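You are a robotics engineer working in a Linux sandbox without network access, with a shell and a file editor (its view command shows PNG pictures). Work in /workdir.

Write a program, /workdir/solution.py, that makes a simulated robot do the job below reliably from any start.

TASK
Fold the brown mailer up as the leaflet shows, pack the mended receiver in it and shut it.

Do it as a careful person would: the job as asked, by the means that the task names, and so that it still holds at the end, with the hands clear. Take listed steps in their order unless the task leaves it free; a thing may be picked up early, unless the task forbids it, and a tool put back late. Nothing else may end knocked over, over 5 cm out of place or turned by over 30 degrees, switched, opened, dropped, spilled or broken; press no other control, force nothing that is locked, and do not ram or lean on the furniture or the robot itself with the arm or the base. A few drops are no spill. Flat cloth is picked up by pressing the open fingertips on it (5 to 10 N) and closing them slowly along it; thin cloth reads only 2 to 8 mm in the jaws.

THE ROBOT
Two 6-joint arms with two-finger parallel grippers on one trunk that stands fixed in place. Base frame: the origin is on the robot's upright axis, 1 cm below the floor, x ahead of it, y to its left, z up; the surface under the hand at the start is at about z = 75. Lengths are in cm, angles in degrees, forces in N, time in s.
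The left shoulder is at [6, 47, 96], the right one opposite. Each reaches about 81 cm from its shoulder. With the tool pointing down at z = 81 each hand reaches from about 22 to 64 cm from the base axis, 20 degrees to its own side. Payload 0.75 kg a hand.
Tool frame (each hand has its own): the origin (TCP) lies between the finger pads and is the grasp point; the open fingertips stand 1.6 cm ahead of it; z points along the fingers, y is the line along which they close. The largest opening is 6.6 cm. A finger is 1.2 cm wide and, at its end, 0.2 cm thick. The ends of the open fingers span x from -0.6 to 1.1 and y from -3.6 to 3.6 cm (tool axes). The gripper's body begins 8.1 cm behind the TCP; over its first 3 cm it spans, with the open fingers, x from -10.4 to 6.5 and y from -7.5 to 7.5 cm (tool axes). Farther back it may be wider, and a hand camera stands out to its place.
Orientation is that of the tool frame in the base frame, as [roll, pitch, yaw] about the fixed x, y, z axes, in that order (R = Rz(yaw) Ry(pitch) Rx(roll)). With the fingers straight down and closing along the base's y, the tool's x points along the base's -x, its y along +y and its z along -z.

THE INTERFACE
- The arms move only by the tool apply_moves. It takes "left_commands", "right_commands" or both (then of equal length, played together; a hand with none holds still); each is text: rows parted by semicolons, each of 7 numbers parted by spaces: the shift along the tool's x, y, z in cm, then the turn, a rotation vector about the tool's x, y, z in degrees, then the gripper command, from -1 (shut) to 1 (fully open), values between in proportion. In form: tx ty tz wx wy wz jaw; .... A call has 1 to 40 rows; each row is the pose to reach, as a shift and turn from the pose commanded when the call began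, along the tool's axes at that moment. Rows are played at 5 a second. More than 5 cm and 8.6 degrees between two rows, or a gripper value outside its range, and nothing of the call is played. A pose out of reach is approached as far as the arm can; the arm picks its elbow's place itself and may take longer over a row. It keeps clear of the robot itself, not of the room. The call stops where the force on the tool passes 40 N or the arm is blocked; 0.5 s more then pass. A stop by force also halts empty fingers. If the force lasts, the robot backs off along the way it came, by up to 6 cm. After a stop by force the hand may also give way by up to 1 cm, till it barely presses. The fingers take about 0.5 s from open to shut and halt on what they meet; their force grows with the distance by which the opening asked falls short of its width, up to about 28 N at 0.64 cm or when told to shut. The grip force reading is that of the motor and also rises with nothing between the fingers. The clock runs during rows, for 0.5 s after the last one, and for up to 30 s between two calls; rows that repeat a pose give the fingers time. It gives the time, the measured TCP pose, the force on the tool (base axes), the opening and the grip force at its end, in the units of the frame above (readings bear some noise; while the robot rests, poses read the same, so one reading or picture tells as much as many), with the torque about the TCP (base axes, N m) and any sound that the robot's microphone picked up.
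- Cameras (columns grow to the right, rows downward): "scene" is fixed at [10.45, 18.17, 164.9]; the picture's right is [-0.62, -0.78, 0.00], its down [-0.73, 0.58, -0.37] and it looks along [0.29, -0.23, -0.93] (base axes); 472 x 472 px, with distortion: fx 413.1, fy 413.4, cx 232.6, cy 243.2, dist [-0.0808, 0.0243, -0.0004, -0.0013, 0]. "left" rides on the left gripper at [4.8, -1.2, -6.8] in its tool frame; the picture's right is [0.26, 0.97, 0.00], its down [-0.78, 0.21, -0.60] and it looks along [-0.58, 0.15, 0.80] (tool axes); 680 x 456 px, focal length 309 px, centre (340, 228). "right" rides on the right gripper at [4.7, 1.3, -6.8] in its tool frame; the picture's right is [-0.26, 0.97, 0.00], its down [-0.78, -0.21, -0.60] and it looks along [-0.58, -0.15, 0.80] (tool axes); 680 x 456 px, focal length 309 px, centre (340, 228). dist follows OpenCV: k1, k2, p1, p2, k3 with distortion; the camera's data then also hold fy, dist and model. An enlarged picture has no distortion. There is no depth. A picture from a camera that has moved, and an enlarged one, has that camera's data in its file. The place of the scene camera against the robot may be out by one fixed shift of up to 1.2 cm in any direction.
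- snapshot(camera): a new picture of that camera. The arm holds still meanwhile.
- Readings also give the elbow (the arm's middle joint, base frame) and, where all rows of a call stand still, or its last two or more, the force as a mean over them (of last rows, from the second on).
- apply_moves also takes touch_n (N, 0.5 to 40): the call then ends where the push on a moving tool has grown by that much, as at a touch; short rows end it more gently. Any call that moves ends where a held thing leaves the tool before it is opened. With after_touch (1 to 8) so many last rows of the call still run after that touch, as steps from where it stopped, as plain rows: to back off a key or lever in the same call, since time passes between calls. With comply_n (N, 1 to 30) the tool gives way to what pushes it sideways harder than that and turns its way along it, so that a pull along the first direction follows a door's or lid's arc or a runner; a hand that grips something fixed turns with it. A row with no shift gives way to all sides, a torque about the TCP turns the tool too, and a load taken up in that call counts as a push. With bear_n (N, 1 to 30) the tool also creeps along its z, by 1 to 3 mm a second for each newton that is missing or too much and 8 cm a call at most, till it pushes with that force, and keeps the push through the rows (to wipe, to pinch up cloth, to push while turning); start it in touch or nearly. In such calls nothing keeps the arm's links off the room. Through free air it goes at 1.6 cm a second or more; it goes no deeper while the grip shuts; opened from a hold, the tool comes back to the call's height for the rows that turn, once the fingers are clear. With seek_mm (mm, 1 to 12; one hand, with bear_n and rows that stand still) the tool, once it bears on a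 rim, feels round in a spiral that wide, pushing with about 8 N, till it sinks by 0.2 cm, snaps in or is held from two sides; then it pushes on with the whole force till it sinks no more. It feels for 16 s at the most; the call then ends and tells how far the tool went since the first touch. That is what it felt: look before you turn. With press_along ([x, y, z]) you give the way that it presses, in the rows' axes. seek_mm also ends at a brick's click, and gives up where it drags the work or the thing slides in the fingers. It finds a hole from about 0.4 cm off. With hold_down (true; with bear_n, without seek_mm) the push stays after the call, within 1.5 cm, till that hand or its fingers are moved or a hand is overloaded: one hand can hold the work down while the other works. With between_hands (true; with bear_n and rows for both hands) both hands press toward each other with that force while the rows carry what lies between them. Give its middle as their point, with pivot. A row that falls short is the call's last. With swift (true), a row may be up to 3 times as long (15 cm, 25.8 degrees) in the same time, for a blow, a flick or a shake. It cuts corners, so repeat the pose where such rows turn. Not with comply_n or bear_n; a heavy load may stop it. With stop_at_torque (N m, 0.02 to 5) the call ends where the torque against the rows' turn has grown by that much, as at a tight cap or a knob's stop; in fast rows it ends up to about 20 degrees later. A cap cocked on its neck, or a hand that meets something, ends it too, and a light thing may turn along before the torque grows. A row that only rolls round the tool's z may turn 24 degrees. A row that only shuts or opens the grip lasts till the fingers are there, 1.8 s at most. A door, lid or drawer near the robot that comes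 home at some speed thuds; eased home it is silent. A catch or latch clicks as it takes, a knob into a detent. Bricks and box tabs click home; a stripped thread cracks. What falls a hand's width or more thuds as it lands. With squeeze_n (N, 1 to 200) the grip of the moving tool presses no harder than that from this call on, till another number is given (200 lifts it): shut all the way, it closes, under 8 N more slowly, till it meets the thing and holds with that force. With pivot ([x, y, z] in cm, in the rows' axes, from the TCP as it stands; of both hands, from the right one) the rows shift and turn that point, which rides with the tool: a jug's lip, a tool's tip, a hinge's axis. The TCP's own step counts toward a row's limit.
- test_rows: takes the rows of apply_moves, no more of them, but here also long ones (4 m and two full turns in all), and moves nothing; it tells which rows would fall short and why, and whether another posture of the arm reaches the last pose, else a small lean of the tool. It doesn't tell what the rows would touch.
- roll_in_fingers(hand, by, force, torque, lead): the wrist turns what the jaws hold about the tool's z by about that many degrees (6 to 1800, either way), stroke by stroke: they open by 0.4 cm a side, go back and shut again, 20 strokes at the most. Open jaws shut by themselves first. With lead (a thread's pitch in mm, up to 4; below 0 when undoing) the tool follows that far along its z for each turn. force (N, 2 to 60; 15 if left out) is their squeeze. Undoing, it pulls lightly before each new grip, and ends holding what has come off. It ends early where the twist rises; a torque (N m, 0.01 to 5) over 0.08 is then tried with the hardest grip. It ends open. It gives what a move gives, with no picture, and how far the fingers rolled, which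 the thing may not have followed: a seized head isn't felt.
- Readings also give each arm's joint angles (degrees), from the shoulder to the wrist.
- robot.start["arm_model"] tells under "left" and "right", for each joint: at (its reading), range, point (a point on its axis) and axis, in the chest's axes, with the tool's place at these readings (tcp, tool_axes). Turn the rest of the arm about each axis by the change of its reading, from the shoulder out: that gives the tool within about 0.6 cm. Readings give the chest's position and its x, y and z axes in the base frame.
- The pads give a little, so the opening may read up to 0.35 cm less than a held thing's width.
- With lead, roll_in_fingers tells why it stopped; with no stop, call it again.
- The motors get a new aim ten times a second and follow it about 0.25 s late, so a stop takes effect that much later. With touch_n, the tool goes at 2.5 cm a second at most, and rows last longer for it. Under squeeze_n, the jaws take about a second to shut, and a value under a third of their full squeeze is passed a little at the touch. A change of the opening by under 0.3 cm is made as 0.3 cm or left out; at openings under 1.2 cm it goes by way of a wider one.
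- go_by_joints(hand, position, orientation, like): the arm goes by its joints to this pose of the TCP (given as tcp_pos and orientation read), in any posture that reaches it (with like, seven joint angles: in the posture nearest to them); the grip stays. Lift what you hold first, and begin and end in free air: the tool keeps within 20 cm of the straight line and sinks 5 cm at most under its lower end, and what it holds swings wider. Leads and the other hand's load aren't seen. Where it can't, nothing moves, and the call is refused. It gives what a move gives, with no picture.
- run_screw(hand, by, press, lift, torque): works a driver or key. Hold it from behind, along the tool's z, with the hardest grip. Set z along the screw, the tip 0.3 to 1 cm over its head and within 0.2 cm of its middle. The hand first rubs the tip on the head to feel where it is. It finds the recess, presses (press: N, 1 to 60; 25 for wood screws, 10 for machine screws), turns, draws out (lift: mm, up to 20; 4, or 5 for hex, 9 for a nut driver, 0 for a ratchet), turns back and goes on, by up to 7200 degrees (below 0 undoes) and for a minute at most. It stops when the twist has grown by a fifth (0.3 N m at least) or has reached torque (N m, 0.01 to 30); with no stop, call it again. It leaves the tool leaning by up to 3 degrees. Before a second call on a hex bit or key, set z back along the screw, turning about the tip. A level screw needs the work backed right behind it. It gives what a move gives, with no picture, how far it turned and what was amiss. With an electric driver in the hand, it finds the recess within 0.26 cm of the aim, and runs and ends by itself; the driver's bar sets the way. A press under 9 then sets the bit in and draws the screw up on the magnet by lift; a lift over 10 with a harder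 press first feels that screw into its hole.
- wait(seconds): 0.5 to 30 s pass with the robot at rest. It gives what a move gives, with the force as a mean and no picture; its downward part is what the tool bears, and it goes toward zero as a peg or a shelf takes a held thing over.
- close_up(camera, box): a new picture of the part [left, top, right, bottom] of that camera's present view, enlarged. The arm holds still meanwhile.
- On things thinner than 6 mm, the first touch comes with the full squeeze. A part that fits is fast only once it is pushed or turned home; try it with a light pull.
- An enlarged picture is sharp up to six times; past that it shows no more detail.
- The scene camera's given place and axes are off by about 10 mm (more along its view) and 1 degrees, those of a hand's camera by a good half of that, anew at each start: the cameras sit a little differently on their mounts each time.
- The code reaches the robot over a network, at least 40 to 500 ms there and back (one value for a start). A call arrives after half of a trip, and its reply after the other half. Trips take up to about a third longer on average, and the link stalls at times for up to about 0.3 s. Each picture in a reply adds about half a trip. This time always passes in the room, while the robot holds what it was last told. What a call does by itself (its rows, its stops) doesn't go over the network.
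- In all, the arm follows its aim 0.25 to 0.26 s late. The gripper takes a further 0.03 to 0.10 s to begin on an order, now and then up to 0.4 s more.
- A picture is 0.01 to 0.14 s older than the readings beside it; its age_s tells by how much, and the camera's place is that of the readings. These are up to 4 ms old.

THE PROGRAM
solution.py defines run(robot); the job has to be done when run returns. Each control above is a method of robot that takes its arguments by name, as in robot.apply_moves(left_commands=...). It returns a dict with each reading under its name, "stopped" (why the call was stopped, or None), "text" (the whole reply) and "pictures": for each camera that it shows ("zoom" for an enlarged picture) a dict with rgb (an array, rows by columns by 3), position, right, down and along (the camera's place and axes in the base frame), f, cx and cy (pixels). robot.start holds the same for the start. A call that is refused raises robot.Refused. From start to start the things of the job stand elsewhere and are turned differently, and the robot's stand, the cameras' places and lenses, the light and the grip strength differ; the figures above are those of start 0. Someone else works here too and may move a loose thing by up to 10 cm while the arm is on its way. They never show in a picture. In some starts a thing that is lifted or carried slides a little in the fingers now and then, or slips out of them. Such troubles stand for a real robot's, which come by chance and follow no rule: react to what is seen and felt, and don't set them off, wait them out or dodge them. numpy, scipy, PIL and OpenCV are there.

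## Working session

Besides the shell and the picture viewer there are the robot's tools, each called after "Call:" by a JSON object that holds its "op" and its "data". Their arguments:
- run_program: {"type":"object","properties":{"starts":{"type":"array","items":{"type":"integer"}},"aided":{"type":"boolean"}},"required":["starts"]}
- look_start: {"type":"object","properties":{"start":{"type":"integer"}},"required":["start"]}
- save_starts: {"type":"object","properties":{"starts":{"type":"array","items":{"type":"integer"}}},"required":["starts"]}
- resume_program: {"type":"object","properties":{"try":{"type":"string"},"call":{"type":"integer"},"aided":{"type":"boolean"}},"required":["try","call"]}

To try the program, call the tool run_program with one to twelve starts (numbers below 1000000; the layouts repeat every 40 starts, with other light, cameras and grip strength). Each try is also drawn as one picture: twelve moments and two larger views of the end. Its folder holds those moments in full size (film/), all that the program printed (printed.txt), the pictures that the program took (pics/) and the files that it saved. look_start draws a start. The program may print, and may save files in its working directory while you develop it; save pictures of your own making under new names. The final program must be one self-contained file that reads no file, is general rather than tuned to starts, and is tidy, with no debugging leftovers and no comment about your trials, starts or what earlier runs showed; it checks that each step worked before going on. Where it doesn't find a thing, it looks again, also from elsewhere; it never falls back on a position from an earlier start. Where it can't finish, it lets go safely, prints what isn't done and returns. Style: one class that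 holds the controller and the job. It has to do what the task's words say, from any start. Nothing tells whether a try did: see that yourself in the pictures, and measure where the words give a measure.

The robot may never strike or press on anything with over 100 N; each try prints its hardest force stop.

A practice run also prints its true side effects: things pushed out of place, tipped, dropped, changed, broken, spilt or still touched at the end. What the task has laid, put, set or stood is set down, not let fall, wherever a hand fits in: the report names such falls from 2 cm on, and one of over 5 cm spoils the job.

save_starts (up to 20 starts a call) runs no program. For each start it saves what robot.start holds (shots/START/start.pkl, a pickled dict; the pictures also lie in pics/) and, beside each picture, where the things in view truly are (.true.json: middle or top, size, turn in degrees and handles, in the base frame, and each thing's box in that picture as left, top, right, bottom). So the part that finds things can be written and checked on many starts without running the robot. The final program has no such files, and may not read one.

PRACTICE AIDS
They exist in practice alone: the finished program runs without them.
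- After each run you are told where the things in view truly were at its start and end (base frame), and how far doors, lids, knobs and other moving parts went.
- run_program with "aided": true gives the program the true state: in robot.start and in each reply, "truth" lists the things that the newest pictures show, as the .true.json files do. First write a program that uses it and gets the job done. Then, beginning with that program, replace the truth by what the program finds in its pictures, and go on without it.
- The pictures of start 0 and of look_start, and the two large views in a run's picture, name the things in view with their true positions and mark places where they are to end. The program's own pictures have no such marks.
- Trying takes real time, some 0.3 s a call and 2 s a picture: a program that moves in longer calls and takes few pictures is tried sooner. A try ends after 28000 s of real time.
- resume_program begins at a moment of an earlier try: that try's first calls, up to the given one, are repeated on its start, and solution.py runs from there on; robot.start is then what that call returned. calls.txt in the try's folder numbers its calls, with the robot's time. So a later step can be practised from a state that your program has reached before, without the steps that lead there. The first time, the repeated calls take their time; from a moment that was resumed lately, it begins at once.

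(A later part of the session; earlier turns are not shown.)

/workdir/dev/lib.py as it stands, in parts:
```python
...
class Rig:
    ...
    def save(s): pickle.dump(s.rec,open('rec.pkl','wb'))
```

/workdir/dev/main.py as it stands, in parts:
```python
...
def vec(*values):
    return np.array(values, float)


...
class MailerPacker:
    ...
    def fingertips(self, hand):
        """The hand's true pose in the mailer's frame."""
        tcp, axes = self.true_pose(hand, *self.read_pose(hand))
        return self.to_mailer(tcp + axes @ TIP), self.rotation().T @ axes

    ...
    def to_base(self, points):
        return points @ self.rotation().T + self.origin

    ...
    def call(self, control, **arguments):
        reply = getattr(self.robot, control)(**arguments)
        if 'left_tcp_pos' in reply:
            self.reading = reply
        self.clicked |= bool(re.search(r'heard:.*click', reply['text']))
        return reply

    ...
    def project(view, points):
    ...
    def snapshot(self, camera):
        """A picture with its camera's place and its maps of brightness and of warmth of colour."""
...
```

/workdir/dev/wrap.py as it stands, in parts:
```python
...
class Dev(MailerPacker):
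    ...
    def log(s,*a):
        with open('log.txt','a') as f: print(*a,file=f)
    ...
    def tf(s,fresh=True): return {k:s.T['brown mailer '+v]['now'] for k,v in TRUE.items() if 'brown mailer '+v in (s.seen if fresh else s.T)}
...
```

```bash
cd /workdir; cat src/1_head.py
```

```text
"""Folds the brown mailer, packs the mended receiver in it and shuts it.

Lengths are in cm, angles in degrees, forces in N. The work is planned in the mailer's own
frame: its origin lies on the table under the middle of the base panel, u runs to the right,
v toward the lid and z up. A hand's place is the point midway between its fingertips.
"""
import contextlib
import itertools
import re

import cv2
import numpy as np
from scipy.ndimage import map_coordinates
from scipy.optimize import least_squares
from scipy.spatial.transform import Rotation

U, V, Z = np.eye(3)
HANDS = ('left', 'right')
SIDE = {'left': -1, 'right': 1}
OTHER = {'left': 'right', 'right': 'left'}

# The gripper, in tool axes.
OPEN = 6.6
TIP = np.array([0.28, 0, 1.6])
WRIST = 19.97  # behind the TCP
FINGER_OUTLINE = np.array([[1.427, 4.804, -1.51], [0.776, 3.514, 1.6], [0.776, 3.3, 1.6],
                           [-0.204, 3.3, 1.6], [-1.27, 3.582, -1.51]])

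# The soft joints: sag and give in degrees per N m, the lag from friction in degrees.
SAG = np.array([0, 0.16, 0.12, 0.7, 0.7, 0])
GIVE = np.degrees(1 / np.array([43, 265, 227, 78, 37, 10.4]))
LAG = np.array([0.15, 0.3, 0.25, 0.17, 0.2, 0.17])
LAG_PER_TORQUE = np.array([0, 0.08, 0.09, 0, 0, 0])
SHOULDERS = {'left': np.array([6, 47, 96.0]), 'right': np.array([6, -47, 96.0])}
TRUNK_FRONT = 18

SQUARE = -90  # the mailer's yaw when its lid points straight away from the robot
CARD = 0.3
RECEIVER = np.array([4.4, 6.8, 2.4])
GRIP_HEIGHT = 1.65
LID_HINGE = np.array([0, 5.15, 5.46])
LID_LENGTH = 9.94
# The folds of a side wall's outer panel, top and inner panel, from flat to latched.
SIDE_WALL_SHAPES = ((0, 0, 0), (18, 0, 0), (35, 0, 0), (40, 15, 15), (40, 30, 35), (47, 52, 64), (65, 60, 70),
                    (90, 82, 98))
# Out from the blank's middle, toward the lid and up; then the hand's lean out, forward and its spin.
CALIBRATION_POSES = ((15, 0, 6, 55, 10, -90), (14, -3, 8, 35, 0, -90), (10, -4, 10, 0, -10, -90),
                     (12, -4, 16, 0, 0, -60), (13, 0, 6, 30, 0, 0), (14, 11, 10, 20, 25, 0),
                     (12, 14, 14, 0, 0, 70), (11, 10, 12, 0, -15, 90), (14, 4, 10, 10, 0, 0), (19, -1, 18, -5, 0, 0))
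ATTEMPTS = 8


def vec(*values):
    return np.array(values, float)


def unit(vector):
    return np.asarray(vector, float) / np.linalg.norm(vector)


def turn(axis, angle):
    return cv2.Rodrigues(unit(axis) * np.radians(angle))[0]


def radial(outward, angle):
    """The direction of a flap that pointed outward and has been raised by the angle."""
    return np.cos(np.radians(angle)) * outward + np.sin(np.radians(angle)) * Z


def tool_axes(along, closing):
    z = unit(along)
    y = unit(closing - z * (closing @ z))
    return np.column_stack([np.cross(y, z), y, z])


def lean(hand, out, forward=0, spin=0):
    """Tool axes with the wrist leaning out to its own side and forward toward the lid.

    At spin 0 the jaws close along v and the camera is on the hand's own side; at -90 they
    close along u and the camera is on the robot's side.
    """
    side = SIDE[hand]
    along = -vec(side * np.tan(np.radians(out)), np.tan(np.radians(forward)), 1)
    return tool_axes(along, turn(Z, side * spin) @ (-side * V))


def crease_moment(length, angle):
    """The moment in N cm that bends a crease of that length onward."""
    return length * np.interp(angle, (0, 10, 30, 55, 140), (0, 0.96, 1.22, 0.79, 0.88))


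def way(at=None, axes=None, gap=None, finger=0, force=None, rows=1):
    """A waypoint; what is left out stays as it was. With a finger (+1, -1), at is its tip."""
    if finger:
        at = at - axes[:, 1] * finger * gap / 2
    if force is not None:
        force = force * np.ones(3)
    return {'pose': (at, axes, gap, force), 'rows': rows}


def blank_panels():
    """The flat blank: name -> (parent, a point on the hinge, the hinge's axis, outline)."""
    def across(half):
        return half + [(-u, v) for u, v in half[::-1] if u]

    def along(half):
        return half + [(u, -v) for u, v in half[::-1]]

    ear = [(7.99, 5.45), (12.25, 5.45), (12.68, 5.9), (12.68, 8.65), (10.2, 10.1), (7.99, 10.25)]
    wing = [(7.21, 10.65), (7.9, 10.8), (8.6, 11.15), (9.25, 11.65), (10.15, 12.65), (11, 13.95),
            (11.57, 15), (11.57, 18.25), (7.21, 19.85)]
    front = [(0, -9.35), (0.55, -9.5), (0.95, -9.9), (1.12, -10.45), (8, -10.45), (8, -5.15)]
    tuck = [(6.75, 20.4), (6.75, 22.95), (6.58, 23.8), (6.1, 24.5), (5.39, 24.98), (4.5, 25.15)]
    panels = {
        'base': (None, 0 * V, U, across([(8.32, -5.15), (8.32, 5.15)])),
        'front': ('base', -5.15 * V, -U, across(front)),
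        'back': ('base', 5.15 * V, U, across([(8, 5.15), (8, 10.46)])),
        'lid': ('back', 10.46 * V, U, across([(7.25, 10.46), (7.25, 20.4)])),
        'tuck': ('lid', 20.4 * V, U, across(tuck)),
    }
    for hand, side in SIDE.items():
        for name, parent, hinge, outline in (
                ('front ear', 'front', 7.99, [(u, -v) for u, v in ear[::-1]]),
                ('back ear', 'back', 7.99, ear),
                ('wing', 'lid', 7.21, wing),
                ('outer', 'base', 8.32, along([(8.32, -5.15), (8.85, -5.32), (13.63, -5.32)])),
                ('top', f'{hand} outer', 13.63, along([(13.63, -4.9), (14.31, -4.87)])),
                ('inner', f'{hand} top', 14.31,
                 along([(14.31, -4.87), (19.33, -4.57), (19.33, -1.15), (19.63, -0.8)]))):
            panels[f'{hand} {name}'] = (parent, side * hinge * U, -side * V,
                                        [(side * u, v) for u, v in outline][::side])
    return {name: (parent, hinge + CARD / 2 * Z, axis, np.array([(u, v, 0.0) for u, v in outline]))
            for name, (parent, hinge, axis, outline) in panels.items()}


PANELS = blank_panels()


class MailerPacker:
    """The arms' controller, the cameras and the job."""

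    def __init__(self, robot):
        self.robot = robot
        self.troubles = (RuntimeError, robot.Refused)
        self.reading = robot.start
        self.origin, self.yaw = vec(35, 0, 74.5), SQUARE
        self.folds = dict.fromkeys(PANELS, 0.0)
        self.leaflet = vec(np.inf, 0)      # the line of its foot: x at y = 0, and slope
        self.table_side = vec(-np.inf, 0)  # where the neighbouring table begins: y at x = 0, and slope
        self.arm_errors = {hand: np.zeros(18) for hand in HANDS}
        self.mounts = {hand: self.nominal_mount(hand) for hand in HANDS}
        self.table_colour = {}
        self.command, self.aim, self.lag, self.loaded_joints = {}, {}, {}, {}
        self.adrift = {}         # whether a hand's commanded pose is only roughly known
        self.receiver = None     # its x, y and yaw in the base frame, as last seen
        self.holder = None       # the hand that holds the mailer
        self.carrying = False    # whether the right hand holds the receiver
        self.clicked = False
        self.latch_proofs = dict.fromkeys(HANDS, 0)
        self.fresh_views = {}
        self.sample_blank()

    # ---------------------------------------------------------------- the arms' model

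    @staticmethod
    def forward(hand, joints):
        """The TCP, the tool's axes, and a point on and the axis of each joint."""
        side = SIDE[hand]
        shoulder = SHOULDERS[hand]
        frames = [np.eye(3)]
        local = (side * Z, V, V, side * Z, V, side * Z)
        for axis, angle in zip(local, joints):
            frames.append(frames[-1] @ turn(axis, angle))
        elbow = shoulder + frames[2] @ vec(5.955, 0, 30)
        wrist = elbow + 30 * frames[3][:, 2]
        return (wrist + WRIST * frames[6][:, 2], frames[6],
                np.array([shoulder, shoulder, elbow, wrist, wrist, wrist]),
                np.array([frame @ axis for frame, axis in zip(frames, local)]))

    @staticmethod
    def inverse(hand, tcp, axes):
        """The joint angles for a pose; toward one that is too far the arm stretches out."""
        side = SIDE[hand]
        wrist = tcp - WRIST * axes[:, 2] - SHOULDERS[hand]
        upper, offset = np.hypot(30, 5.955), np.arctan2(5.955, 30)
        cosine = np.clip((wrist @ wrist - upper ** 2 - 900) / (60 * upper), -1, 0.995)
        bend = np.arccos(cosine)
        pan, lift, elbow = np.degrees([
            np.arctan2(wrist[1], wrist[0]),
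            np.arctan2(np.hypot(*wrist[:2]), wrist[2]) - offset
            - np.arctan2(30 * np.sin(bend), upper + 30 * cosine),
            bend + offset])
        rest = (turn(Z, pan) @ turn(V, lift + elbow)).T @ axes
        twist, nod, roll = np.degrees([np.arctan2(rest[1, 2], rest[0, 2]),
                                       np.arccos(np.clip(rest[2, 2], -1, 1)),
                                       np.arctan2(rest[2, 1], -rest[2, 0])])
        return vec(side * pan, lift, elbow, side * twist, nod, side * roll)

    def statics(self, hand, joints):
        """The Jacobian at the TCP, and the torque of the arm's weight about each joint (N m)."""
        tcp, axes, points, joint_axes = self.forward(hand, joints)
        _, shoulder, elbow, wrist = points[:4]
        centres = np.array([shoulder, shoulder + 0.69 * (elbow - shoulder),
                            elbow + 0.45 * (wrist - elbow), elbow + 0.86 * (wrist - elbow),
                            wrist + axes @ vec(0, 0, 4.7), wrist + axes @ vec(-1.5, 0, 10.5)])
        carried = np.triu(np.ones((6, 6))) * vec(0, 0.79, 0.32, 0.41, 0.12, 0.6)
        levers = carried @ centres - carried.sum(1)[:, None] * points
        weight = 0.0981 * (levers[:, 0] * joint_axes[:, 1] - levers[:, 1] * joint_axes[:, 0])
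        return np.vstack([np.cross(joint_axes, tcp - points).T, joint_axes.T]), weight

    @staticmethod
    def with_errors(errors, tcp, axes, jacobian, weight):
        """Applies an arm's errors: joint offsets, tool shift, tool turn, bending under weight."""
        change = jacobian @ np.radians(errors[:6] + errors[12:] * weight)
        axes = cv2.Rodrigues(change[3:])[0] @ axes
        return tcp + change[:3] + axes @ errors[6:9], axes @ cv2.Rodrigues(np.radians(errors[9:12]))[0]

    def true_pose(self, hand, tcp, axes):
        """Where the tool truly is when the motors read this pose."""
        statics = self.statics(hand, self.inverse(hand, tcp, axes))
        return self.with_errors(self.arm_errors[hand], tcp, axes, *statics)

    def joints_for(self, hand, at, axes):
        """The motor angles that truly bring the fingertips to a pose in the mailer's frame."""
        goal_axes = self.rotation() @ axes
        goal = self.to_base(at) - goal_axes @ TIP
        tcp, axes = goal, goal_axes
        for _ in range(2):
            true_tcp, true_axes = self.true_pose(hand, tcp, axes)
            tcp, axes = tcp + goal - true_tcp, goal_axes @ true_axes.T @ axes
        return self.inverse(hand, tcp, axes)

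    def read_pose(self, hand):
        axes = Rotation.from_euler('xyz', self.reading[f'{hand}_orientation'], degrees=True)
        return vec(*self.reading[f'{hand}_tcp_pos']), axes.as_matrix()

    def fingertips(self, hand):
        """The hand's true pose in the mailer's frame."""
        tcp, axes = self.true_pose(hand, *self.read_pose(hand))
        return self.to_mailer(tcp + axes @ TIP), self.rotation().T @ axes

    def gap(self, hand):
        return self.reading[f'{hand}_finger_gap']

    @staticmethod
    def hand_parts(hand, gap):
        """The corners of fingers, rail, camera, bracket and wrist, from the fingertips."""
        def block(xs, ys, zs):
            return np.array([(x, y, z) for x in xs for y in ys for z in zs], float) - TIP

        finger = np.vstack([block((-0.2, 0.78), (0, 0.21), (1.6,)),
                            block((-2, 1.85), (0.46, 2.3), (-3.6,)),
                            block((-2.65, 2.7), (0.6, 2.6), (-5, -7.6))]) + gap / 2 * V
        lens = 1.4 * SIDE[hand]
        return [finger, finger * vec(1, -1, 1),
                block((-3.2, 2), (-7.5, 7.5), (-8.1, -10.8)),
                block((4.2, 6.5), (lens - 1.1, lens + 1.1), (-7, -9.4)),
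                block((-11, -5.5), (-2.4, 2.4), (-10.5, -15)),
                block((-3, 3), (-3, 3), (-10.8, -22))]

    def room_for(self, hand, at, axes, gap):
        """Roughly how many cm a pose in the base frame keeps from joint stops and fixed things."""
        _, lift, _, twist, nod, roll = self.inverse(hand, at - axes @ TIP, axes)
        stretch = np.linalg.norm(at - axes @ (TIP + WRIST * Z) - SHOULDERS[hand])
        x, y, z = (np.vstack(self.hand_parts(hand, gap)) @ axes.T + at - self.origin[2] * Z).T
        return min((70 - lift) / 2, 59.5 - stretch, (172 - abs(twist)) / 5, (nod - 9) / 3,
                   (172 - abs(roll)) / 5,
                   np.maximum(x - TRUNK_FRONT, z - 15).min(),
                   (self.leaflet_x(y) + 0.27 * z - x).min(),
                   np.maximum(y - self.side_y(x) + 4, z - 8).min())

    # ---------------------------------------------------------------- the mailer's frame

    def rotation(self):
        return turn(Z, self.yaw)

    def to_base(self, points):
        return points @ self.rotation().T + self.origin

    def to_mailer(self, points):
        return (points - self.origin) @ self.rotation()

    def squared(self):
        """Turns what is meant square to the robot into the mailer's frame."""
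        return turn(Z, SQUARE - self.yaw)

    def leaflet_x(self, y):
        return self.leaflet[0] + self.leaflet[1] * y

    def side_y(self, x):
        return self.table_side[0] + self.table_side[1] * x

    def reframe(self, x, y, yaw):
        """Puts the mailer's frame elsewhere; the hands' aims stay where they are in the room."""
        places = {hand: self.to_base(aim[0]) for hand, aim in self.aim.items()}
        change = turn(Z, self.yaw - yaw)
        self.origin, self.yaw = vec(x, y, self.origin[2]), yaw
        for hand, (_, axes, gap, force) in self.aim.items():
            self.aim[hand] = (self.to_mailer(places[hand]), change @ axes, gap, change @ force)

    # ---------------------------------------------------------------- moving

    def call(self, control, **arguments):
        reply = getattr(self.robot, control)(**arguments)
        if 'left_tcp_pos' in reply:
            self.reading = reply
        self.clicked |= bool(re.search(r'heard:.*click', reply['text']))
        return reply

    def set_command(self, hand, tcp, axes):
        """Rows count from the commanded pose, which a stop changes: this makes it known again."""
        angles = Rotation.from_matrix(axes).as_euler('xyz', degrees=True)
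        self.adrift[hand] = True
        with contextlib.suppress(self.robot.Refused):
            reply = self.call('go_by_joints', hand=hand, position=tcp.tolist(), orientation=angles.tolist())
            self.adrift[hand] = bool(reply['stopped'])
        self.command[hand] = self.read_pose(hand) if self.adrift[hand] else (tcp, axes)

    def take_over(self):
        """Goes on from wherever the hands are."""
        for hand in HANDS:
            self.set_command(hand, *self.read_pose(hand))
            self.aim[hand] = (*self.fingertips(hand), min(self.gap(hand), OPEN), np.zeros(3))
            self.lag[hand] = np.zeros(6)
            self.loaded_joints[hand] = self.inverse(hand, *self.read_pose(hand))

    def play(self, rows, **options):
        """Plays each hand's rows of (TCP, axes, gap) in the base frame; tells a row that fell short."""
        count, done = len(next(iter(rows.values()))), 0
        self.fresh_views = {}
        while done < count:
            commands = {}
            for hand, poses in rows.items():
                start, frame = self.command[hand]
                numbers = [(*(tcp - start) @ frame,
                            *Rotation.from_matrix(frame.T @ axes).as_rotvec(degrees=True),
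                            np.clip(2 * gap / OPEN - 1, -1, 1))
                           for tcp, axes, gap in poses[done:done + 40]]
                commands[f'{hand}_commands'] = ';'.join(
                    ' '.join(f'{number:.4f}' for number in row) for row in numbers)
            reply = self.call('apply_moves', **commands, **options)
            stopped = reply['stopped'] or ''
            # Card that snaps between the fingers is reported like a loss of the held thing.
            card_snapped = 'left the tool' in stopped and not self.carrying
            if stopped and not card_snapped:
                self.take_over()
                raise RuntimeError(stopped)
            cut = re.search(r'row (\d+)', stopped) or re.search(r'out of reach.*?row (\d+)', reply['text'])
            done = min(count, done + (int(cut[1]) if cut else 40))
            self.command.update({hand: poses[done - 1][:2] for hand, poses in rows.items()})
            if card_snapped:
                for hand in HANDS:
                    self.set_command(hand, *self.command[hand])
            elif cut:
                self.adrift.update(dict.fromkeys(rows, True))
                return done
        return None

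    def interpolate(self, ways, step, swing):
        """Cuts the hands' waypoints into rows of (place, axes, gap, force), easing in at the end."""
        rows = {hand: [] for hand in ways}
        starts = {hand: self.aim[hand] for hand in ways}
        legs = max(map(len, ways.values()))
        for leg in range(legs):
            ends, turns, count, longest = {}, {}, 1, 0
            for hand, points in ways.items():
                point, start = points[min(leg, len(points) - 1)], starts[hand]
                end = ends[hand] = [old if new is None else new for old, new in zip(start, point['pose'])]
                turns[hand] = Rotation.from_matrix(start[1].T @ end[1]).as_rotvec()
                longest = max(longest, np.linalg.norm(end[0] - start[0]))
                count = max(count, point['rows'], longest / step, abs(end[2] - start[2]) / 1.65,
                            np.degrees(np.linalg.norm(turns[hand])) / swing,
                            np.linalg.norm(end[3] - start[3]) / 3)
            count = int(np.ceil(count - 1e-6))
            easing = count - vec(0.45, 0.2, 0.07) if leg == legs - 1 and longest > 0.9 * count else []
            for share in np.r_[1:count, easing, count] / count:
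                for hand in ways:
                    at, _, gap, force = (old + (new - old) * share
                                         for old, new in zip(starts[hand], ends[hand]))
                    axes = starts[hand][1] @ cv2.Rodrigues(turns[hand] * share)[0]
                    rows[hand].append((at, axes, gap, force))
            starts = ends
        return rows

    def compensate(self, hand, at, axes, gap, force, reversal):
        """The command that makes the soft arm reach a pose and push there with the force."""
        joints = self.joints_for(hand, at, axes)
        jacobian, weight = self.statics(hand, joints)
        wrench = np.r_[self.rotation() @ force, self.rotation() @ np.cross(axes @ TIP, force)] / 100
        loaded = joints + GIVE * (jacobian.T @ wrench)
        change = np.clip((loaded - self.loaded_joints[hand]) / 0.05, -reversal, reversal)
        self.lag[hand] = np.clip(self.lag[hand] + change, -1, 1)
        self.loaded_joints[hand] = loaded
        lag = self.lag[hand] * (LAG + LAG_PER_TORQUE * abs(weight))
        return (*self.forward(hand, loaded - SAG * weight + lag)[:2], gap)

    def move_both(self, ways, step=1.5, swing=5.5, dwell=1, resting=None, **options):
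        """Takes the hands through their waypoints, by at most step cm and swing degrees a row."""
        rows = self.interpolate(ways, step, swing)
        reversal = 0.7 if step >= 2 or swing > 6 else 2
        commands = {hand: [self.compensate(hand, *row, reversal * (hand != resting))
                           for row in poses + poses[-1:] * dwell] for hand, poses in rows.items()}
        short = self.play(commands, **options)
        self.aim.update({hand: poses[:short][-1] for hand, poses in rows.items()})
        if short:
            raise RuntimeError('a pose was out of reach')

    def move(self, hand, *points, **options):
        """Moves one hand; if the other holds the mailer down, it braces against the push."""
        other = OTHER[hand]
        bearing = self.aim[other][3][2]
        ways = {hand: points}
        if bearing < -5:
            pushes = [point['pose'][3] for point in points]
            ways[other] = [way() if push is None else way(force=vec(*np.clip(-0.8 * push[:2], -7, 7), bearing))
                           for push in pushes]
        self.move_both(ways, resting=other, **options)

    def travel(self, points):
        """Takes hands briskly to a waypoint each, turning them the way round that their wrists can go."""
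        ways = {}
        for hand, point in points.items():
            (start, before, *_), (at, axes, gap, _) = self.aim[hand], point['pose']
            pan, *_, roll = self.joints_for(hand, at, axes) - self.joints_for(hand, start, before)
            spin = SIDE[hand] * (pan - roll) * (max(before[2, 2], axes[2, 2]) < -0.9)
            halfway = Rotation.from_matrix([turn(Z, spin / 2) @ before, turn(Z, -spin / 2) @ axes]).mean()
            inward = self.to_mailer(SHOULDERS[hand]) - (start + at) / 2 + halfway.apply(TIP + WRIST * Z)
            pull = max(0, np.linalg.norm(inward) - 58) * unit(inward * (1, 1, 0))
            ways[hand] = [way((start + at) / 2 + pull, halfway.as_matrix(), gap), point]
        self.move_both(ways, step=2.8, swing=7.3, dwell=3)
        for hand in points:
            if self.adrift[hand]:
                self.set_command(hand, *self.command[hand])

    def backed_off(self, hand, distance):
        at, axes = self.aim[hand][:2]
        return way(at - distance * axes[:, 2])

    def viewpoint(self, hand, x, y, height, *angles):
        """A waypoint for the open hand over a place in the base frame, or as near as it has room."""
        axes = turn(Z, SQUARE) @ lean(hand, *angles)
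        for place in np.linspace((x, y), (34, -22 * SIDE[hand]), 25):
            at = vec(*place, self.origin[2] + height)
            if self.room_for(hand, at, axes, OPEN) > 1:
                break
        return way(self.to_mailer(at), self.rotation().T @ axes, OPEN, force=0)

    def go_to_viewpoints(self, points):
        if any(np.linalg.norm(point['pose'][0] - self.aim[hand][0]) > 1.5 or abs(
                point['pose'][1] - self.aim[hand][1]).max() > 0.1 for hand, point in points.items()):
            self.travel(points)

    def stand_by(self, *hands):
        """Takes free hands to where their cameras overlook the mailer from the sides."""
        x, y, _ = self.origin
        self.go_to_viewpoints({hand: self.viewpoint(hand, max(x - 1, 33), y - 19 * SIDE[hand], 18, -5)
                               for hand in hands})
```

```bash
cd /workdir; for s in 55 58 59 62 63 64 65 66 67 68 69; do V=2 ./lg 114/$s 13 14 | grep -E "^####|fold_wing .*[lr]w=|wing n|[lr]w=.*/" | cut -c1-130; done
```

```text
#### runs/114_start55
== 13 folding the left wing n307 clock846 real798
 look 307 at[37.5 3.8 73.8 -89.8] err[.2 -.3 -.4 .2] lw=-2/-4 LID=5/? 2s
  312 fold_wing l[-.5 .5 .1]g0.0 LID=2 lw=145
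  314 fold_wing l[.2 0 .2]g0.0 LID=5 lw=85
 look 320 at[37.4 3.7 73.8 -89.4] err[.3 -.3 -.4 -.4] lw=91/85 LID=4/? 2s
== 14 folding the right wing n320 clock900 real860
 look 320 at[37.4 3.6 73.8 -89.4] err[.3 -.4 -.4 -.4] LID=4/? rw=2/1 2s
  325 fold_wing r[.3 .5 .1]g0.0 LID=2 rw=150
 look 333 at[37.5 3.5 73.8 -89.8] err[.3 -.3 -.4 .2] LID=4/? rw=90/88 2s
#### runs/114_start58
== 13 folding the left wing n338 clock901 real846
 look 338 at[38.1 4.1 74.6 -90.2] err[.3 -.1 -.1 -.2] lw=-3/-4 LID=-1/? 2s
  343 fold_wing l[-.1 .3 .1]g0.0 LID=-6 lw=145
 look 351 at[37.9 4.1 74.6 -90] err[.3 0 -.1 0] lw=88/85 LID=-2/? 2s
== 14 folding the right wing n351 clock955 real911
 look 351 at[37.9 4 74.6 -90] err[.3 -.1 -.1 0] LID=-2/? rw=2/1 2s
  356 fold_wing r[.2 .3 .2]g0.0 LID=-5 rw=146
  358 fold_wing r[-.1 -.1 .1]g0.0 rw=85
 look 364 at[37.9 4 74.6 -90.2] err[.3 -.1 -.1 -.2] LID=-2/? rw=88/85 2s
#### runs/114_start59
== 13 folding the left wing n294 clock916 real825
 look 294 at[37.6 3.8 73.5 -90.4] err[.4 0 -.6 -.4] lw=-4/-6 LID=5/? 2s
  299 fold_wing l[-.4 .4 .2]g0.0 LID=2 lw=143
 look 307 at[37.7 3.6 73.5 -89.6] err[.5 -.1 -.6 .4] lw=84/84 LID=5/? 2s
== 14 folding the right wing n307 clock974 real893
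 look 307 at[37.7 3.6 73.5 -89.6] err[.5 -.1 -.6 .4] LID=5/? rw=2/1 2s
  312 fold_wing r[.3 .6 .2]g0.0 rw=150
 look 320 at[37.7 3.6 73.5 -89.6] err[.5 0 -.6 .4] LID=4/? rw=85/88 2s
#### runs/114_start62
== 13 folding the left wing n329 clock911 real847
 look 329 at[38.3 3.8 73.8 -89.4] err[.9 .2 0 -.4] lw=-4/-7 LID=8/? 1s
  334 fold_wing l[-.1 .2 -0]g0.0 LID=0 lw=144
 look 342 at[38.1 3.7 73.8 -89.4] err[.5 .3 0 -.4] lw=82/84 LID=5/? 2s
== 14 folding the right wing n342 clock964 real911
 look 342 at[38.1 3.7 73.8 -89.4] err[.5 .3 0 -.4] LID=5/? rw=0/1 1s
  347 fold_wing r[1.7 2.3 .2]g0.0 LID=22 rw=43
  349 fold_wing r[-.1 0 .2]g0.0 LID=10 rw=23
 look 355 at[37.6 3.5 73.8 -90.6] err[.5 .2 0 .4] LID=10/? rw=22/23 2s
  360 fold_wing r[.2 .4 0]g0.0 LID=2 rw=140
  362 fold_wing r[-.1 0 .1]g0.0 LID=4 lw=91 rw=82
 look 368 at[37.6 3.4 73.8 -89.8] err[.6 .2 0 .2] LID=6/? rw=82/82 2s
#### runs/114_start63
== 13 folding the left wing n341 clock960 real872
 look 341 at[37.4 3.8 74.9 -89.8] err[.3 .1 .1 .2] lw=-2/-4 LID=2/? 2s
  346 fold_wing l[-.1 .2 .1]g0.0 LID=-4 lw=145
 look 354 at[37.2 3.7 74.9 -89.6] err[.2 0 .1 .4] lw=86/85 LID=1/? 2s
== 14 folding the right wing n354 clock1016 real937
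 look 354 at[37.2 3.7 74.9 -89.6] err[.2 0 .1 .4] LID=0/? rw=2/1 2s
  361 fold_wing r[.1 .3 .1]g0.0 LID=-3 rw=152
  363 fold_wing r[-.1 -.1 .1]g0.0 rw=90
 look 369 at[37.7 4 74.9 -90.4] err[.1 .1 .1 .6] LID=0/? rw=86/90 2s
#### runs/114_start64
== 13 folding the left wing n317 clock856 real806
 look 317 at[37.5 3.6 73.6 -90] err[.3 -.3 -.2 0] lw=0/-2 LID=3/? 2s
  322 fold_wing l[-.3 .4 -0]g0.0 LID=-4 lw=142
  324 fold_wing l[.2 0 .1]g0.0 LID=0 lw=83
 look 330 at[37.4 3.6 73.6 -89.6] err[.3 -.2 -.2 .4] lw=85/83 LID=1/? 2s
== 14 folding the right wing n330 clock909 real870
 look 330 at[37.4 3.6 73.6 -89.4] err[.3 -.2 -.2 .6] LID=1/? rw=2/0 2s
  335 fold_wing r[.1 .4 .4]g0.0 rw=152
  337 fold_wing r[0 -.1 .1]g0.0 rw=89
 look 343 at[37.3 3.5 73.6 -89.4] err[.1 -.3 -.2 -.4] LID=0/? rw=89/89 2s
#### runs/114_start65
== 13 folding the left wing n317 clock821 real777
 look 317 at[37.6 4 73.7 -88.2] err[.1 -.3 -.1 -.2] lw=-2/-4 LID=1/? 1s
  322 fold_wing l[-.5 .5 .3]g0.0 LID=-4 lw=146
 look 330 at[37.4 3.9 73.7 -87.8] err[.3 -.3 -.1 .2] lw=88/85 LID=-1/? 2s
== 14 folding the right wing n330 clock873 real837
 look 330 at[37.4 3.8 73.7 -87.4] err[.3 -.4 -.1 .6] LID=-2/? rw=3/1 2s
  335 fold_wing r[.4 .5 .2]g0.0 LID=-4 rw=144
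  337 fold_wing r[0 0 .1]g0.0 rw=84
 look 343 at[37.4 3.7 73.7 -87.4] err[.2 -.4 -.1 -.4] LID=-2/? rw=88/84 2s
#### runs/114_start66
== 13 folding the left wing n294 clock850 real779
 look 294 at[38 4.1 72.6 -89.8] err[.6 .3 -.4 .2] lw=-2/-6 LID=10/? 1s
  299 fold_wing l[-.2 .3 .3]g0.0 LID=1 lw=148
 look 307 at[37.9 4 72.6 -88.6] err[-.1 .2 -.4 .4] lw=84/87 LID=5/? 2s
== 14 folding the right wing n307 clock904 real840
 look 307 at[37.9 4 72.6 -88.6] err[-.1 .2 -.4 .4] LID=5/? rw=-0/1 2s
  312 fold_wing r[1.5 2.1 .2]g0.0 LID=20 lw=89 rw=44
  314 fold_wing r[-.1 -.1 .3]g0.0 BW=91 LID=9 rw=23
 look 320 at[37.5 3.8 72.6 -89.6] err[-.1 .1 -.4 .4] LID=10/? rw=22/23 2s
  325 fold_wing r[.4 .7 .3]g0.0 LID=2 rw=140
  327 fold_wing r[-.1 0 .1]g0.0 LID=5 lw=93 rw=82
 look 333 at[37.5 4 72.6 -89.2] err[-.2 .2 -.4 .8] LID=6/? rw=80/82 2s
#### runs/114_start67
== 13 folding the left wing n296 clock809 real777
 look 296 at[37.8 6.1 74.4 -89.4] err[.5 .2 -.3 -.4] lw=-5/-6 LID=5/? 1s
  301 fold_wing l[-.3 .5 .2]g0.0 LID=1 lw=145
 look 309 at[37.7 5.8 74.4 -89.8] err[.5 .1 -.3 -.8] lw=86/85 LID=4/? 2s
== 14 folding the right wing n309 clock861 real840
 look 309 at[37.7 5.8 74.4 -89.6] err[.5 .1 -.3 -.6] LID=4/? rw=1/1 2s
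  314 fold_wing r[.2 .5 .4]g0.0 rw=150
  316 fold_wing r[-.1 -.1 0]g0.0 rw=88
 look 322 at[37.7 5.8 74.4 -89.8] err[.5 .1 -.3 .2] LID=4/? rw=88/88 2s
#### runs/114_start68
== 13 folding the left wing n294 clock805 real772
 look 294 at[37.5 3.7 74.2 -91.2] err[.6 .1 -.3 -.2] lw=-2/-3 LID=5/? 1s
  299 fold_wing l[-.3 .1 -.2]g0.0 LID=0 lw=139
 look 307 at[37.4 3.5 74.2 -91] err[.6 0 -.3 -1] lw=82/82 LID=5/? 2s
== 14 folding the right wing n307 clock858 real834
 look 307 at[37.4 3.4 74.2 -91] err[.6 -.1 -.3 -1] LID=5/? rw=0/1 2s
  314 fold_wing r[.3 .5 .4]g0.0 rw=149
 look 322 at[38.1 3.9 74.2 -90] err[.6 0 -.3 0] LID=4/? rw=90/87 2s
#### runs/114_start69
== 13 folding the left wing n300 clock832 real782
 look 300 at[37.7 4.4 74.2 -90.6] err[.1 .4 -.4 .4] lw=-2/-4 LID=4/? 1s
  305 fold_wing l[-.5 .7 .1]g0.0 LID=1 lw=141
 look 313 at[37.7 4.1 74.2 -91.4] err[.2 .4 -.4 -.4] lw=79/79 LID=4/? 2s
== 14 folding the right wing n313 clock886 real845
 look 313 at[37.7 4.1 74.2 -91.4] err[.2 .4 -.4 -.4] LID=4/? rw=0/1 2s
  318 fold_wing r[.4 .7 .1]g0.0 LID=1 rw=141
  320 fold_wing r[-.1 0 .2]g0.0 lw=90 rw=82
 look 326 at[38 4 74.2 -89.8] err[.2 .3 -.4 .2] LID=4/? rw=83/82 2s
```

```bash
cd /workdir; ls runs/114_start57 runs/114_start57/film; ls runs/114_start57/pics | tail -50; ls dev
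```

```text
runs/114_start57:
calls.txt
end.pkl
film
film.png
log.txt
pics
printed.txt
rec.pkl
solution.py
step0.pkl
step1.pkl
step10.pkl
step11.pkl
step12.pkl
step13.pkl
step14.pkl
step15.pkl
step2.pkl
step3.pkl
step4.pkl
step5.pkl
step6.pkl
step7.pkl
step8.pkl
step9.pkl

runs/114_start57/film:
00_0s.png
01_32s.png
02_84s.png
03_126s.png
04_191s.png
05_278s.png
06_441s.png
07_610s.png
08_798s.png
09_935s.png
10_1094s.png
11_1271s.png
336_right.json
336_right.png
338_left.json
338_left.png
339_right.json
339_right.png
354_left.json
354_left.png
355_right.json
355_right.png
368_left.json
368_left.png
369_right.json
369_right.png
384_left.json
384_left.png
385_right.json
385_right.png
398_left.json
398_left.png
399_right.json
399_right.png
412_left.json
412_left.png
413_right.json
413_right.png
426_left.json
426_left.png
427_right.json
427_right.png
439_left.json
439_left.png
440_right.json
440_right.png
453_left.json
453_left.png
454_right.json
454_right.png
466_left.json
466_left.png
467_right.json
467_right.png
479_left.json
479_left.png
480_right.json
480_right.png
493_left.json
493_left.png
494_right.json
494_right.png
__pycache__
ana.py
box.py
cal21.pkl
draw.py
dry.py
ed.py
errs.pkl
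evallook.py
exp_close.py
fixed.pkl
job.py
kin.py
layouts.pkl
lib.py
main.py
prim.py
replay.py
search.py
vis.py
world.py
wrap.py
x_crack.py
x_fw.py
x_meet.py
x_probe.py
x_wing.py
```

```bash
cd /workdir; cat dev/x_wing.py; cat build; cat dev/wrap.py | head -150; cat dryall
```

```text
class Exp(Dev):
    def move(s,hand,*points,**o):
        if len(points)==11:
            for i,p in enumerate(points[:8]):
                super().move(hand,p,dwell=0,**o)
                if i in(2,4,6): s.call('close_up',camera='scene',box=s.box())
            points=points[8:]
        super().move(hand,*points,**o)
    def box(s):
        c=s.project(s.snapshot('scene'),s.to_base(vec(7,3,9))[None])[0]; return [int(v) for v in np.r_[c-45,c+45]]
#!/bin/bash
# build            : final solution.py
# build dev 'ARGS' : logging wrapper, ARGS are keyword arguments of devrun
cd /workdir; (cat src/1_head.py; echo; cat src/2_vision.py; echo; cat src/3_job.py) > dev/main.py
if [ "$1" = dev ]; then (cat dev/main.py; echo; sed '/^from main import/d' dev/wrap.py $3; echo "def run(robot): devrun(robot,$2)") > solution.py; else cp dev/main.py solution.py; fi
python3 -c "import ast;ast.parse(open('/workdir/solution.py').read())"
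from main import *
import pickle,time,traceback
np.set_printoptions(precision=2,suppress=True,linewidth=200)
TRUE={'front':'front wall','back':'back wall','lid':'lid','tuck':'tuck flap'}; ABBR={'front':'FW','back':'BW','lid':'LID','tuck':'tk'}
for _h in HANDS:
    for _a,_b,_c in (('front ear','front ear','fe'),('back ear','back ear','be'),('wing','lid wing','w'),('outer','outer wall','O'),('top','wall top','T'),('inner','inner wall','I')):
        TRUE[f'{_h} {_a}']=f'{_h} {_b}'; ABBR[f'{_h} {_a}']=_h[0]+_c
class Dev(MailerPacker):
    def __init__(s,robot):
        s.T={}; s.seen=set(); s.n=0; s.rec=[]; s.last={}; s.npic=0; super().__init__(robot); s.note(robot.start); s.t0=time.time(); open('log.txt','w')
    def log(s,*a):
        with open('log.txt','a') as f: print(*a,file=f)
    def note(s,r):
        for t in r.get('truth') or []: s.T[t['name']]=t; s.seen.add(t['name'])
    def call(s,control,**k):
        if control in('apply_moves','wait'): s.seen=set()
        r=super().call(control,**k); s.n+=1; s.note(r)
        if control=='apply_moves':
            extra=[l[:110] for l in r['text'].split('\n') if not l.startswith(('clock','left_','right_','chest','left joints','right joints','stops so far','stopped in'))]
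            if extra or r['stopped'] and ('left the tool' not in r['stopped'] or s.carrying): s.log('  !!',s.n,(r['stopped'] or '')[:90],extra)
        return r
    def snapshot(s,camera):
        new=camera not in s.fresh_views; v=super().snapshot(camera)
        if new: s.npic+=1; v['pic']=s.npic; v['n']=s.n
        return v
    def tf(s,fresh=True): return {k:s.T['brown mailer '+v]['now'] for k,v in TRUE.items() if 'brown mailer '+v in (s.seen if fresh else s.T)}
    def move_both(s,ways,**k):
        super().move_both(ways,**k); t=s.tf(); ch={k:v for k,v in t.items() if abs(v-s.last.get(k,0))>2.5}; s.last.update(ch)
        fr=[f for f in traceback.extract_stack() if f.name not in('move','move_both','<dictcomp>')][-1]
        s.log('    .',s.n,fr.name,*[f"{h[0]}{(s.fingertips(h)[0]-s.aim[h][0]).round(1)}g{s.gap(h):.1f}" for h in ways if h!=k.get('resting')],*[f'{ABBR[k]}={v:.0f}' for k,v in ch.items()])
    def perr(s):
        m=s.T.get('brown mailer')
        return f"at{np.r_[s.origin,s.yaw].round(1)}"+(f" err{np.r_[s.origin-m['centre']+[0,0,.15],s.yaw-m['yaw']].round(1)}{'' if 'brown mailer' in s.seen else '(old)'}"+(f" tilt{m['tilt']}" if m['tilt'] else '') if m else '')
    def state(s): return {k:v for k,v in s.__dict__.items() if k not in('robot','troubles','rec','panel_map','edges','rim','fresh_views','t0')}|{'reading':{k:v for k,v in s.reading.items() if k!='pictures'}}
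    def record(s,kind,views,**k):
        s.rec.append(pickle.dumps(dict(kind=kind,state=s.state(),views=[{a:b for a,b in v.items() if a not in('rgb','bright','warm','clear','gain','slopes')} for v in views],**k)))
    def fit_mailer(s,views,guesses,*a):
        s.record('look',views,guesses=guesses); s.asked=sorted({n for g in guesses for n in g[0] if n in PANELS}); return super().fit_mailer(views,guesses,*a)
    def look(s,*a,**k):
        t=time.process_time(); r=super().look(*a,**k); T=s.tf()
        s.log('  look',s.n,s.perr(),*[f"{ABBR[n]}={s.folds[n]:.0f}/{T[n]:.0f}" if n in T else f"{ABBR[n]}={s.folds[n]:.0f}/?" for n in s.asked],f'{time.process_time()-t:.0f}s'); return r
    def find_blank(s,views):
        s.record('find',views); r=super().find_blank(views); s.log('  find',r,s.perr()); return r
    def fit_arms(s,views):
        s.record('arms',views); t=time.process_time(); r=super().fit_arms(views); s.log('  arms',r,s.perr(),f'{time.process_time()-t:.0f}s'); return r
    def survey_table(s,views):
        s.record('table',views); super().survey_table(views); s.log('  table',s.leaflet,s.table_side)
    def spot_receiver(s,view,*a):
        s.record('receiver',[view]); r=super().spot_receiver(view,*a); m=s.T.get('mended receiver')
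        s.log('  recv',s.n,r and np.round(r,1),m and (f"err{np.r_[np.subtract(r[:2],m['centre'][:2]),(r[2]-m['yaw']+90)%180-90].round(1)}" if r else f"true{m['centre']}"),'' if 'mended receiver' in s.seen else '(old)'); return r
    def let_go(s):
        s.log('  TROUBLE',s.n,traceback.format_exc().strip().split('\n')[-1][:150],[f.name for f in traceback.extract_tb(__import__('sys').exc_info()[2])][1:-3]); super().let_go()
    def achieve(s,name,step,*a):
        s.log(f"== {s.index} {name} n{s.n} clock{s.reading['clock']:.0f} real{time.time()-s.t0:.0f}"); pickle.dump(s.state(),open(f'step{s.index}.pkl','wb'))
        r=super().achieve(name,step,*a); s.index+=1; return r
    def steps(s): return super().steps()[s.index:s.until]
    def take_over(s):
        if s.__dict__.pop('skip',0): return
        super().take_over()
def devrun(robot,until=None,resume=None,cls=None,index=None):
    cls=cls or Dev
    if resume:
        d=pickle.load(open(f'/workdir/runs/{resume}.pkl','rb'))
        if 'left_tcp_pos' not in robot.start: robot.start={**d['reading'],**robot.start}
    g=cls(robot); g.index=0
    if resume: g.__dict__.update(d); g.skip=1; g.npic=0
    g.until=until; g.index=index or g.index; g.adrift=dict.fromkeys(HANDS,False)|g.adrift
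    try: g.work()
    except Exception: g.log('CRASH',traceback.format_exc()[-900:]); print('CRASH')
    g.log(f"END n{g.n} clock{g.reading['clock']:.0f} real{time.time()-g.t0:.0f}",*[f'{ABBR[k]}={v:.0f}' for k,v in g.tf(False).items() if abs(v)>2]); pickle.dump(g.state(),open('end.pkl','wb')); pickle.dump(g.rec,open('rec.pkl','wb'))
#!/bin/bash
cd /workdir; ./build dev ""
cat > tmp/dryrun.py <<'F'
import sys; sys.path.insert(0,'/workdir/dev')
import os; os.environ['OMP_NUM_THREADS']=os.environ['OPENBLAS_NUM_THREADS']='1'
from dry import *
import multiprocessing,io,contextlib
P=(32,10,-80)
CASES=[(59.7,-20.8,P,(47,-15,30),.06,3),(61.3,-22,P,(38,-10,130),0,1),(67,-21,P,(49,-2,60),0,8),(59.4,-20.7,P,(49,-4,10),0,12),(63,-38,P,(36,-33,60),-.03,16),(63,-33,P,(48,-16,80),0,2),(58.6,-19.8,P,(29,-19,60),0,5),(66.5,-25,P,(57,-18,30),-.09,20),(67.8,-29.5,P,(52,-8,30),.11,33),(59,-19.8,P,(45,-10,130),.08,33),(59,-19.8,P,(32,-17,100),-.05,20)]
CASES=[(*c,(-3.5,3.5)[i%2]) for i,c in enumerate(CASES)]
def one(c):
    g=Dry(*c); b=io.StringIO()
    with contextlib.redirect_stdout(b): g.work()
    return g.out,g.near_parked(),b.getvalue()
if __name__=='__main__':
    out={}
    for c,(o,n,t) in zip(CASES,multiprocessing.Pool(2).map(one,CASES)):
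        if n or 'is shut' not in t: print(c,n,t[:60].strip())
        for k,v in o.items(): out.setdefault(k,[]).append(v)
    by={}
    for (a,b,c),v in out.items():
        if '/' in c: c='/'.join(sorted(c.split()[1].split('/')))
        d=by.setdefault((a.split(' ',2)[-1],b if len(sys.argv)>1 else b.split(':')[0]),{}); d[c]=min(d.get(c,99),min(v))
    for (a,b),v in sorted(by.items()):
        if len(sys.argv)==1 or sys.argv[1] in a+b: print(a,b,'; '.join(f'{k} {x}' for k,x in v.items()))
F
python3 tmp/dryrun.py "$@"
```

```bash
cd /workdir; cat > dev/x_wing.py <<'E'
class Exp(Dev):
    def move(s,hand,*points,**o):
        if len(points)==11:
            for i,p in enumerate(points[:8]):
                super().move(hand,p,dwell=0,**o)
                s.log('     tip',s.fingertips(hand)[0],'F',s.reading[hand+'_contact_force'],{ABBR[k]:round(v) for k,v in s.tf(False).items() if k in('lid','right wing','left wing','back')})
                if i in(2,4,6): s.call('close_up',camera='scene',box=s.box())
            points=points[8:]
        super().move(hand,*points,**o)
    def box(s):
        c=s.project(s.snapshot('scene'),s.to_base(vec(7,3,9))[None])[0]; return [int(v) for v in np.r_[c-45,c+45]]
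    def achieve(s,name,step,*a):
        step(*a); return False
E
./build dev "resume='114_start57/step14',until=15,cls=Exp" dev/x_wing.py
```

```text
(no output)
```

Call:
{"op": "resume_program", "data": {"try": "114_start57", "call": 319, "aided": true}}

```text
start 57: the program ran to its end; ended at 960 s after 29 calls; force stops 0; side effects: none; picture: runs/115_start57/film.png
truly, at the start (base frame, cm): brown mailer middle [37.3, 1.2, 73.6], turned -65.0 degrees; mended receiver middle [35.2, -26.5, 74.6], turned 86.0 degrees; brown mailer inside top [37.7, 1.3, 73.7], turned -65.0 degrees; brown mailer left outer wall middle [32.7, 11.1, 73.6], turned to -0.0 degrees (shut 90.0, open 0.0); brown mailer front wall middle [30.3, -2.1, 73.6], turned to 0.0 degrees (shut 90.0, open 0.0); brown mailer left front ear middle [26.1, 7.2, 73.6], turned to -0.0 degrees (shut 90.0, open 0.0); brown mailer left wall top middle [31.5, 13.9, 73.6], turned to -0.0 degrees (shut 90.0, open 0.0); brown mailer left back ear middle [40.0, 13.6, 73.6], turned to 0.0 degrees (shut 90.0, open 0.0); brown mailer back wall middle [44.4, 4.4, 73.6], turned to -0.0 degrees (shut 90.0, open 0.0); brown mailer left inner wall middle [30.3, 16.5, 73.6], turned to -0.0 degrees (shut 90.0, open 0.0); brown mailer right front ear middle [34.7, -11.3, 73.6], turned to -0.0 degrees (shut 90.0, open 0.0); brown mailer right inner wall middle [44.4, -14.2, 73.6], turned to -0.0 degrees (shut 90.0, open 0.0); brown mailer right wall top middle [43.2, -11.5, 73.6], turned to -0.0 degrees (shut 90.0, open 0.0); brown mailer right outer wall middle [42.0, -8.8, 73.6], turned to -0.0 degrees (shut 90.0, open 0.0); brown mailer left lid wing middle [47.6, 15.9, 73.6], turned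 to 0.0 degrees (shut 90.0, open 0.0); brown mailer lid middle [51.4, 7.6, 73.6], turned to -0.0 degrees (shut 90.0, open 0.0)
truly, at the end (base frame, cm): brown mailer middle [37.2, 4.4, 73.6], turned -90.0 degrees; mended receiver middle [36.8, 4.2, 74.9], turned -89.0 degrees; brown mailer inside top [37.6, 4.4, 73.7], turned -90.0 degrees; brown mailer right lid wing middle [40.8, -4.6, 83.8], turned to 21.2 degrees (shut 90.0, open 0.0); brown mailer left lid wing middle [39.7, 11.8, 83.6], turned to 85.7 degrees (shut 90.0, open 0.0); brown mailer left wall top middle [37.3, 12.5, 78.9], turned to 86.9 degrees (shut 90.0, open 0.0); brown mailer right wall top middle [37.2, -3.6, 78.8], turned to 94.3 degrees (shut 90.0, open 0.0); brown mailer tuck flap middle [38.8, 4.4, 89.8], turned to 53.6 degrees (shut 90.0, open 0.0); brown mailer left outer wall middle [37.3, 12.8, 76.2], turned to 89.5 degrees (shut 90.0, open 0.0); brown mailer right outer wall middle [37.2, -3.9, 76.2], turned to 89.5 degrees (shut 90.0, open 0.0); brown mailer left inner wall middle [37.3, 12.1, 76.3], turned to 92.3 degrees (shut 90.0, open 0.0); brown mailer left front ear middle [34.3, 12.5, 76.1], turned to 89.4 degrees (shut 90.0, open 0.0); brown mailer right inner wall middle [37.2, -3.2, 76.2], turned to 84.9 degrees (shut 90.0, open 0.0); brown mailer left back ear middle [40.1, 12.4, 76.0], turned to 89.4 degrees (shut 90.0, open 0.0); brown mailer right front ear middle [34.3, -3.6, 76.1], turned to 89.4 degrees (shut 90.0, open 0.0); brown mailer right back ear middle [40.1, -3.6, 76.0], turned to 89.4 degrees (shut 90.0, open 0.0)
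truly, parts that move: brown mailer left outer wall turns from 90 (shut) to 0 (open) degrees: -0 at the start, -0 to 90.4 on the way, 89.5 at the end; brown mailer front wall turns from 90 (shut) to 0 (open) degrees: 0 at the start, 0 to 150.7 on the way, 90.2 at the end; brown mailer left front ear turns from 90 (shut) to 0 (open) degrees: -0 at the start, -44.4 to 153.3 on the way, 89.4 at the end; brown mailer left wall top turns from 90 (shut) to 0 (open) degrees: -0 at the start, -0.2 to 98.3 on the way, 86.9 at the end; brown mailer left back ear turns from 90 (shut) to 0 (open) degrees: 0 at the start, -29.4 to 151.8 on the way, 89.4 at the end; brown mailer back wall turns from 90 (shut) to 0 (open) degrees: -0 at the start, -0 to 148.6 on the way, 90.7 at the end; brown mailer left inner wall turns from 90 (shut) to 0 (open) degrees: -0 at the start, -0 to 109.7 on the way, 92.3 at the end; brown mailer right front ear turns from 90 (shut) to 0 (open) degrees: -0 at the start, -44.4 to 149.1 on the way, 89.4 at the end
Not done: folding the right wing
```

```bash
cd /workdir; cat runs/115_start57/log.txt | cut -c1-170; ls runs/115_start57/pics | grep png | tr '\n' ' '; python3 -c "
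from PIL import Image; import glob
f=sorted(glob.glob('runs/115_start57/pics/*zoom*.png')); ims=[Image.open(x).resize((450,450)) for x in f]
o=Image.new('RGB',(450*len(ims),450))
for i,m in enumerate(ims): o.paste(m,(450*i,0))
o.save('tmp/a.png')"
```

```text
  look 321 at[ 37.1   3.7  73.4 -90.2] err[ 0.6 -0.3 -0.1 -1.2] LID=4/? rw=2/1 1s
  look 321 at[ 37.1   3.7  73.4 -90.2] err[ 0.6 -0.3 -0.1 -1.2] FW=90/? 1s
    . 322 hold_front l[0.1 0.  0. ]g3.3
    . 323 hold_front l[ 0.1  0.2 -0. ]g3.3 lw=90
    . 324 hold_front l[ 0.2  0.2 -0.1]g0.2
    . 325 carry l[0.2 0.  0. ]g0.2
    . 326 carry l[-0.1 -0.3 -0.1]g0.2
    . 327 fold_wing r[ 0.1  0.1 -0.1]g0.0
    . 328 fold_wing r[0.1 0.  0. ]g0.0
     tip [10.82  5.75  9.61] F [5.3, 2.8, -6.4] {'BW': 89, 'LID': 5, 'lw': 90, 'rw': 1}
    . 329 fold_wing r[-0.2 -0.4 -0.1]g0.0 rw=11
     tip [10.58  4.11  9.52] F [6.5, 2.4, -7.1] {'BW': 89, 'LID': 5, 'lw': 90, 'rw': 11}
    . 330 fold_wing r[-0.3 -0.5 -0.1]g0.0 rw=24
     tip [10.33  2.81  9.5 ] F [6.9, 1.9, -8.1] {'BW': 89, 'LID': 5, 'lw': 90, 'rw': 24}
    . 333 fold_wing r[-0.2 -0.1  0.2]g0.0 rw=31
     tip [9.9  2.12 9.88] F [7.2, 2.1, -6.6] {'BW': 89, 'LID': 5, 'lw': 90, 'rw': 31}
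    . 334 fold_wing r[0.1 0.2 0.3]g0.0 rw=37
     tip [ 9.44  1.69 10.21] F [6.7, 1.7, -6.2] {'BW': 89, 'LID': 5, 'lw': 91, 'rw': 37}
    . 337 fold_wing r[0.3 0.5 0.4]g0.0 rw=46
     tip [ 8.77  1.62 10.59] F [2.6, -4.3, -5.3] {'BW': 89, 'LID': 5, 'lw': 91, 'rw': 46}
    . 338 fold_wing r[0.5 1.  0.6]g0.0 LID=22 rw=39
     tip [ 8.03  1.89 10.98] F [2.9, -4.5, -4.5] {'BW': 89, 'LID': 22, 'lw': 90, 'rw': 39}
    . 341 fold_wing r[0.9 1.4 0.4]g0.0 rw=36
     tip [ 7.53  2.42 10.85] F [0.2, -8.3, 4.1] {'BW': 89, 'LID': 22, 'lw': 90, 'rw': 36}
    . 342 fold_wing r[1.3 1.8 0.1]g0.0 rw=42
    . 344 fold_wing r[ 0.  -0.   0.1]g0.0 LID=9 rw=21
    . 345 travel r[-0.   0.1 -0. ]g6.6
    . 346 release l[-0.  -0.1 -0. ]g3.6 lw=86
    . 347 withdraw l[ 0.1 -0.1 -0.1]g3.6
    . 348 travel l[ 0.1  0.2 -0. ]g6.6
END n348 clock960 real76 FW=90 BW=91 LID=8 tk=54 lfe=89 lbe=89 lw=86 lO=90 lT=87 lI=92 rfe=89 rbe=89 rw=21 rO=90 rT=94 rI=85
370_right.png 371_left.png 372_right.png 382_scene.png 383_zoom.png 386_scene.png 387_zoom.png 390_scene.png 391_zoom.png 
```

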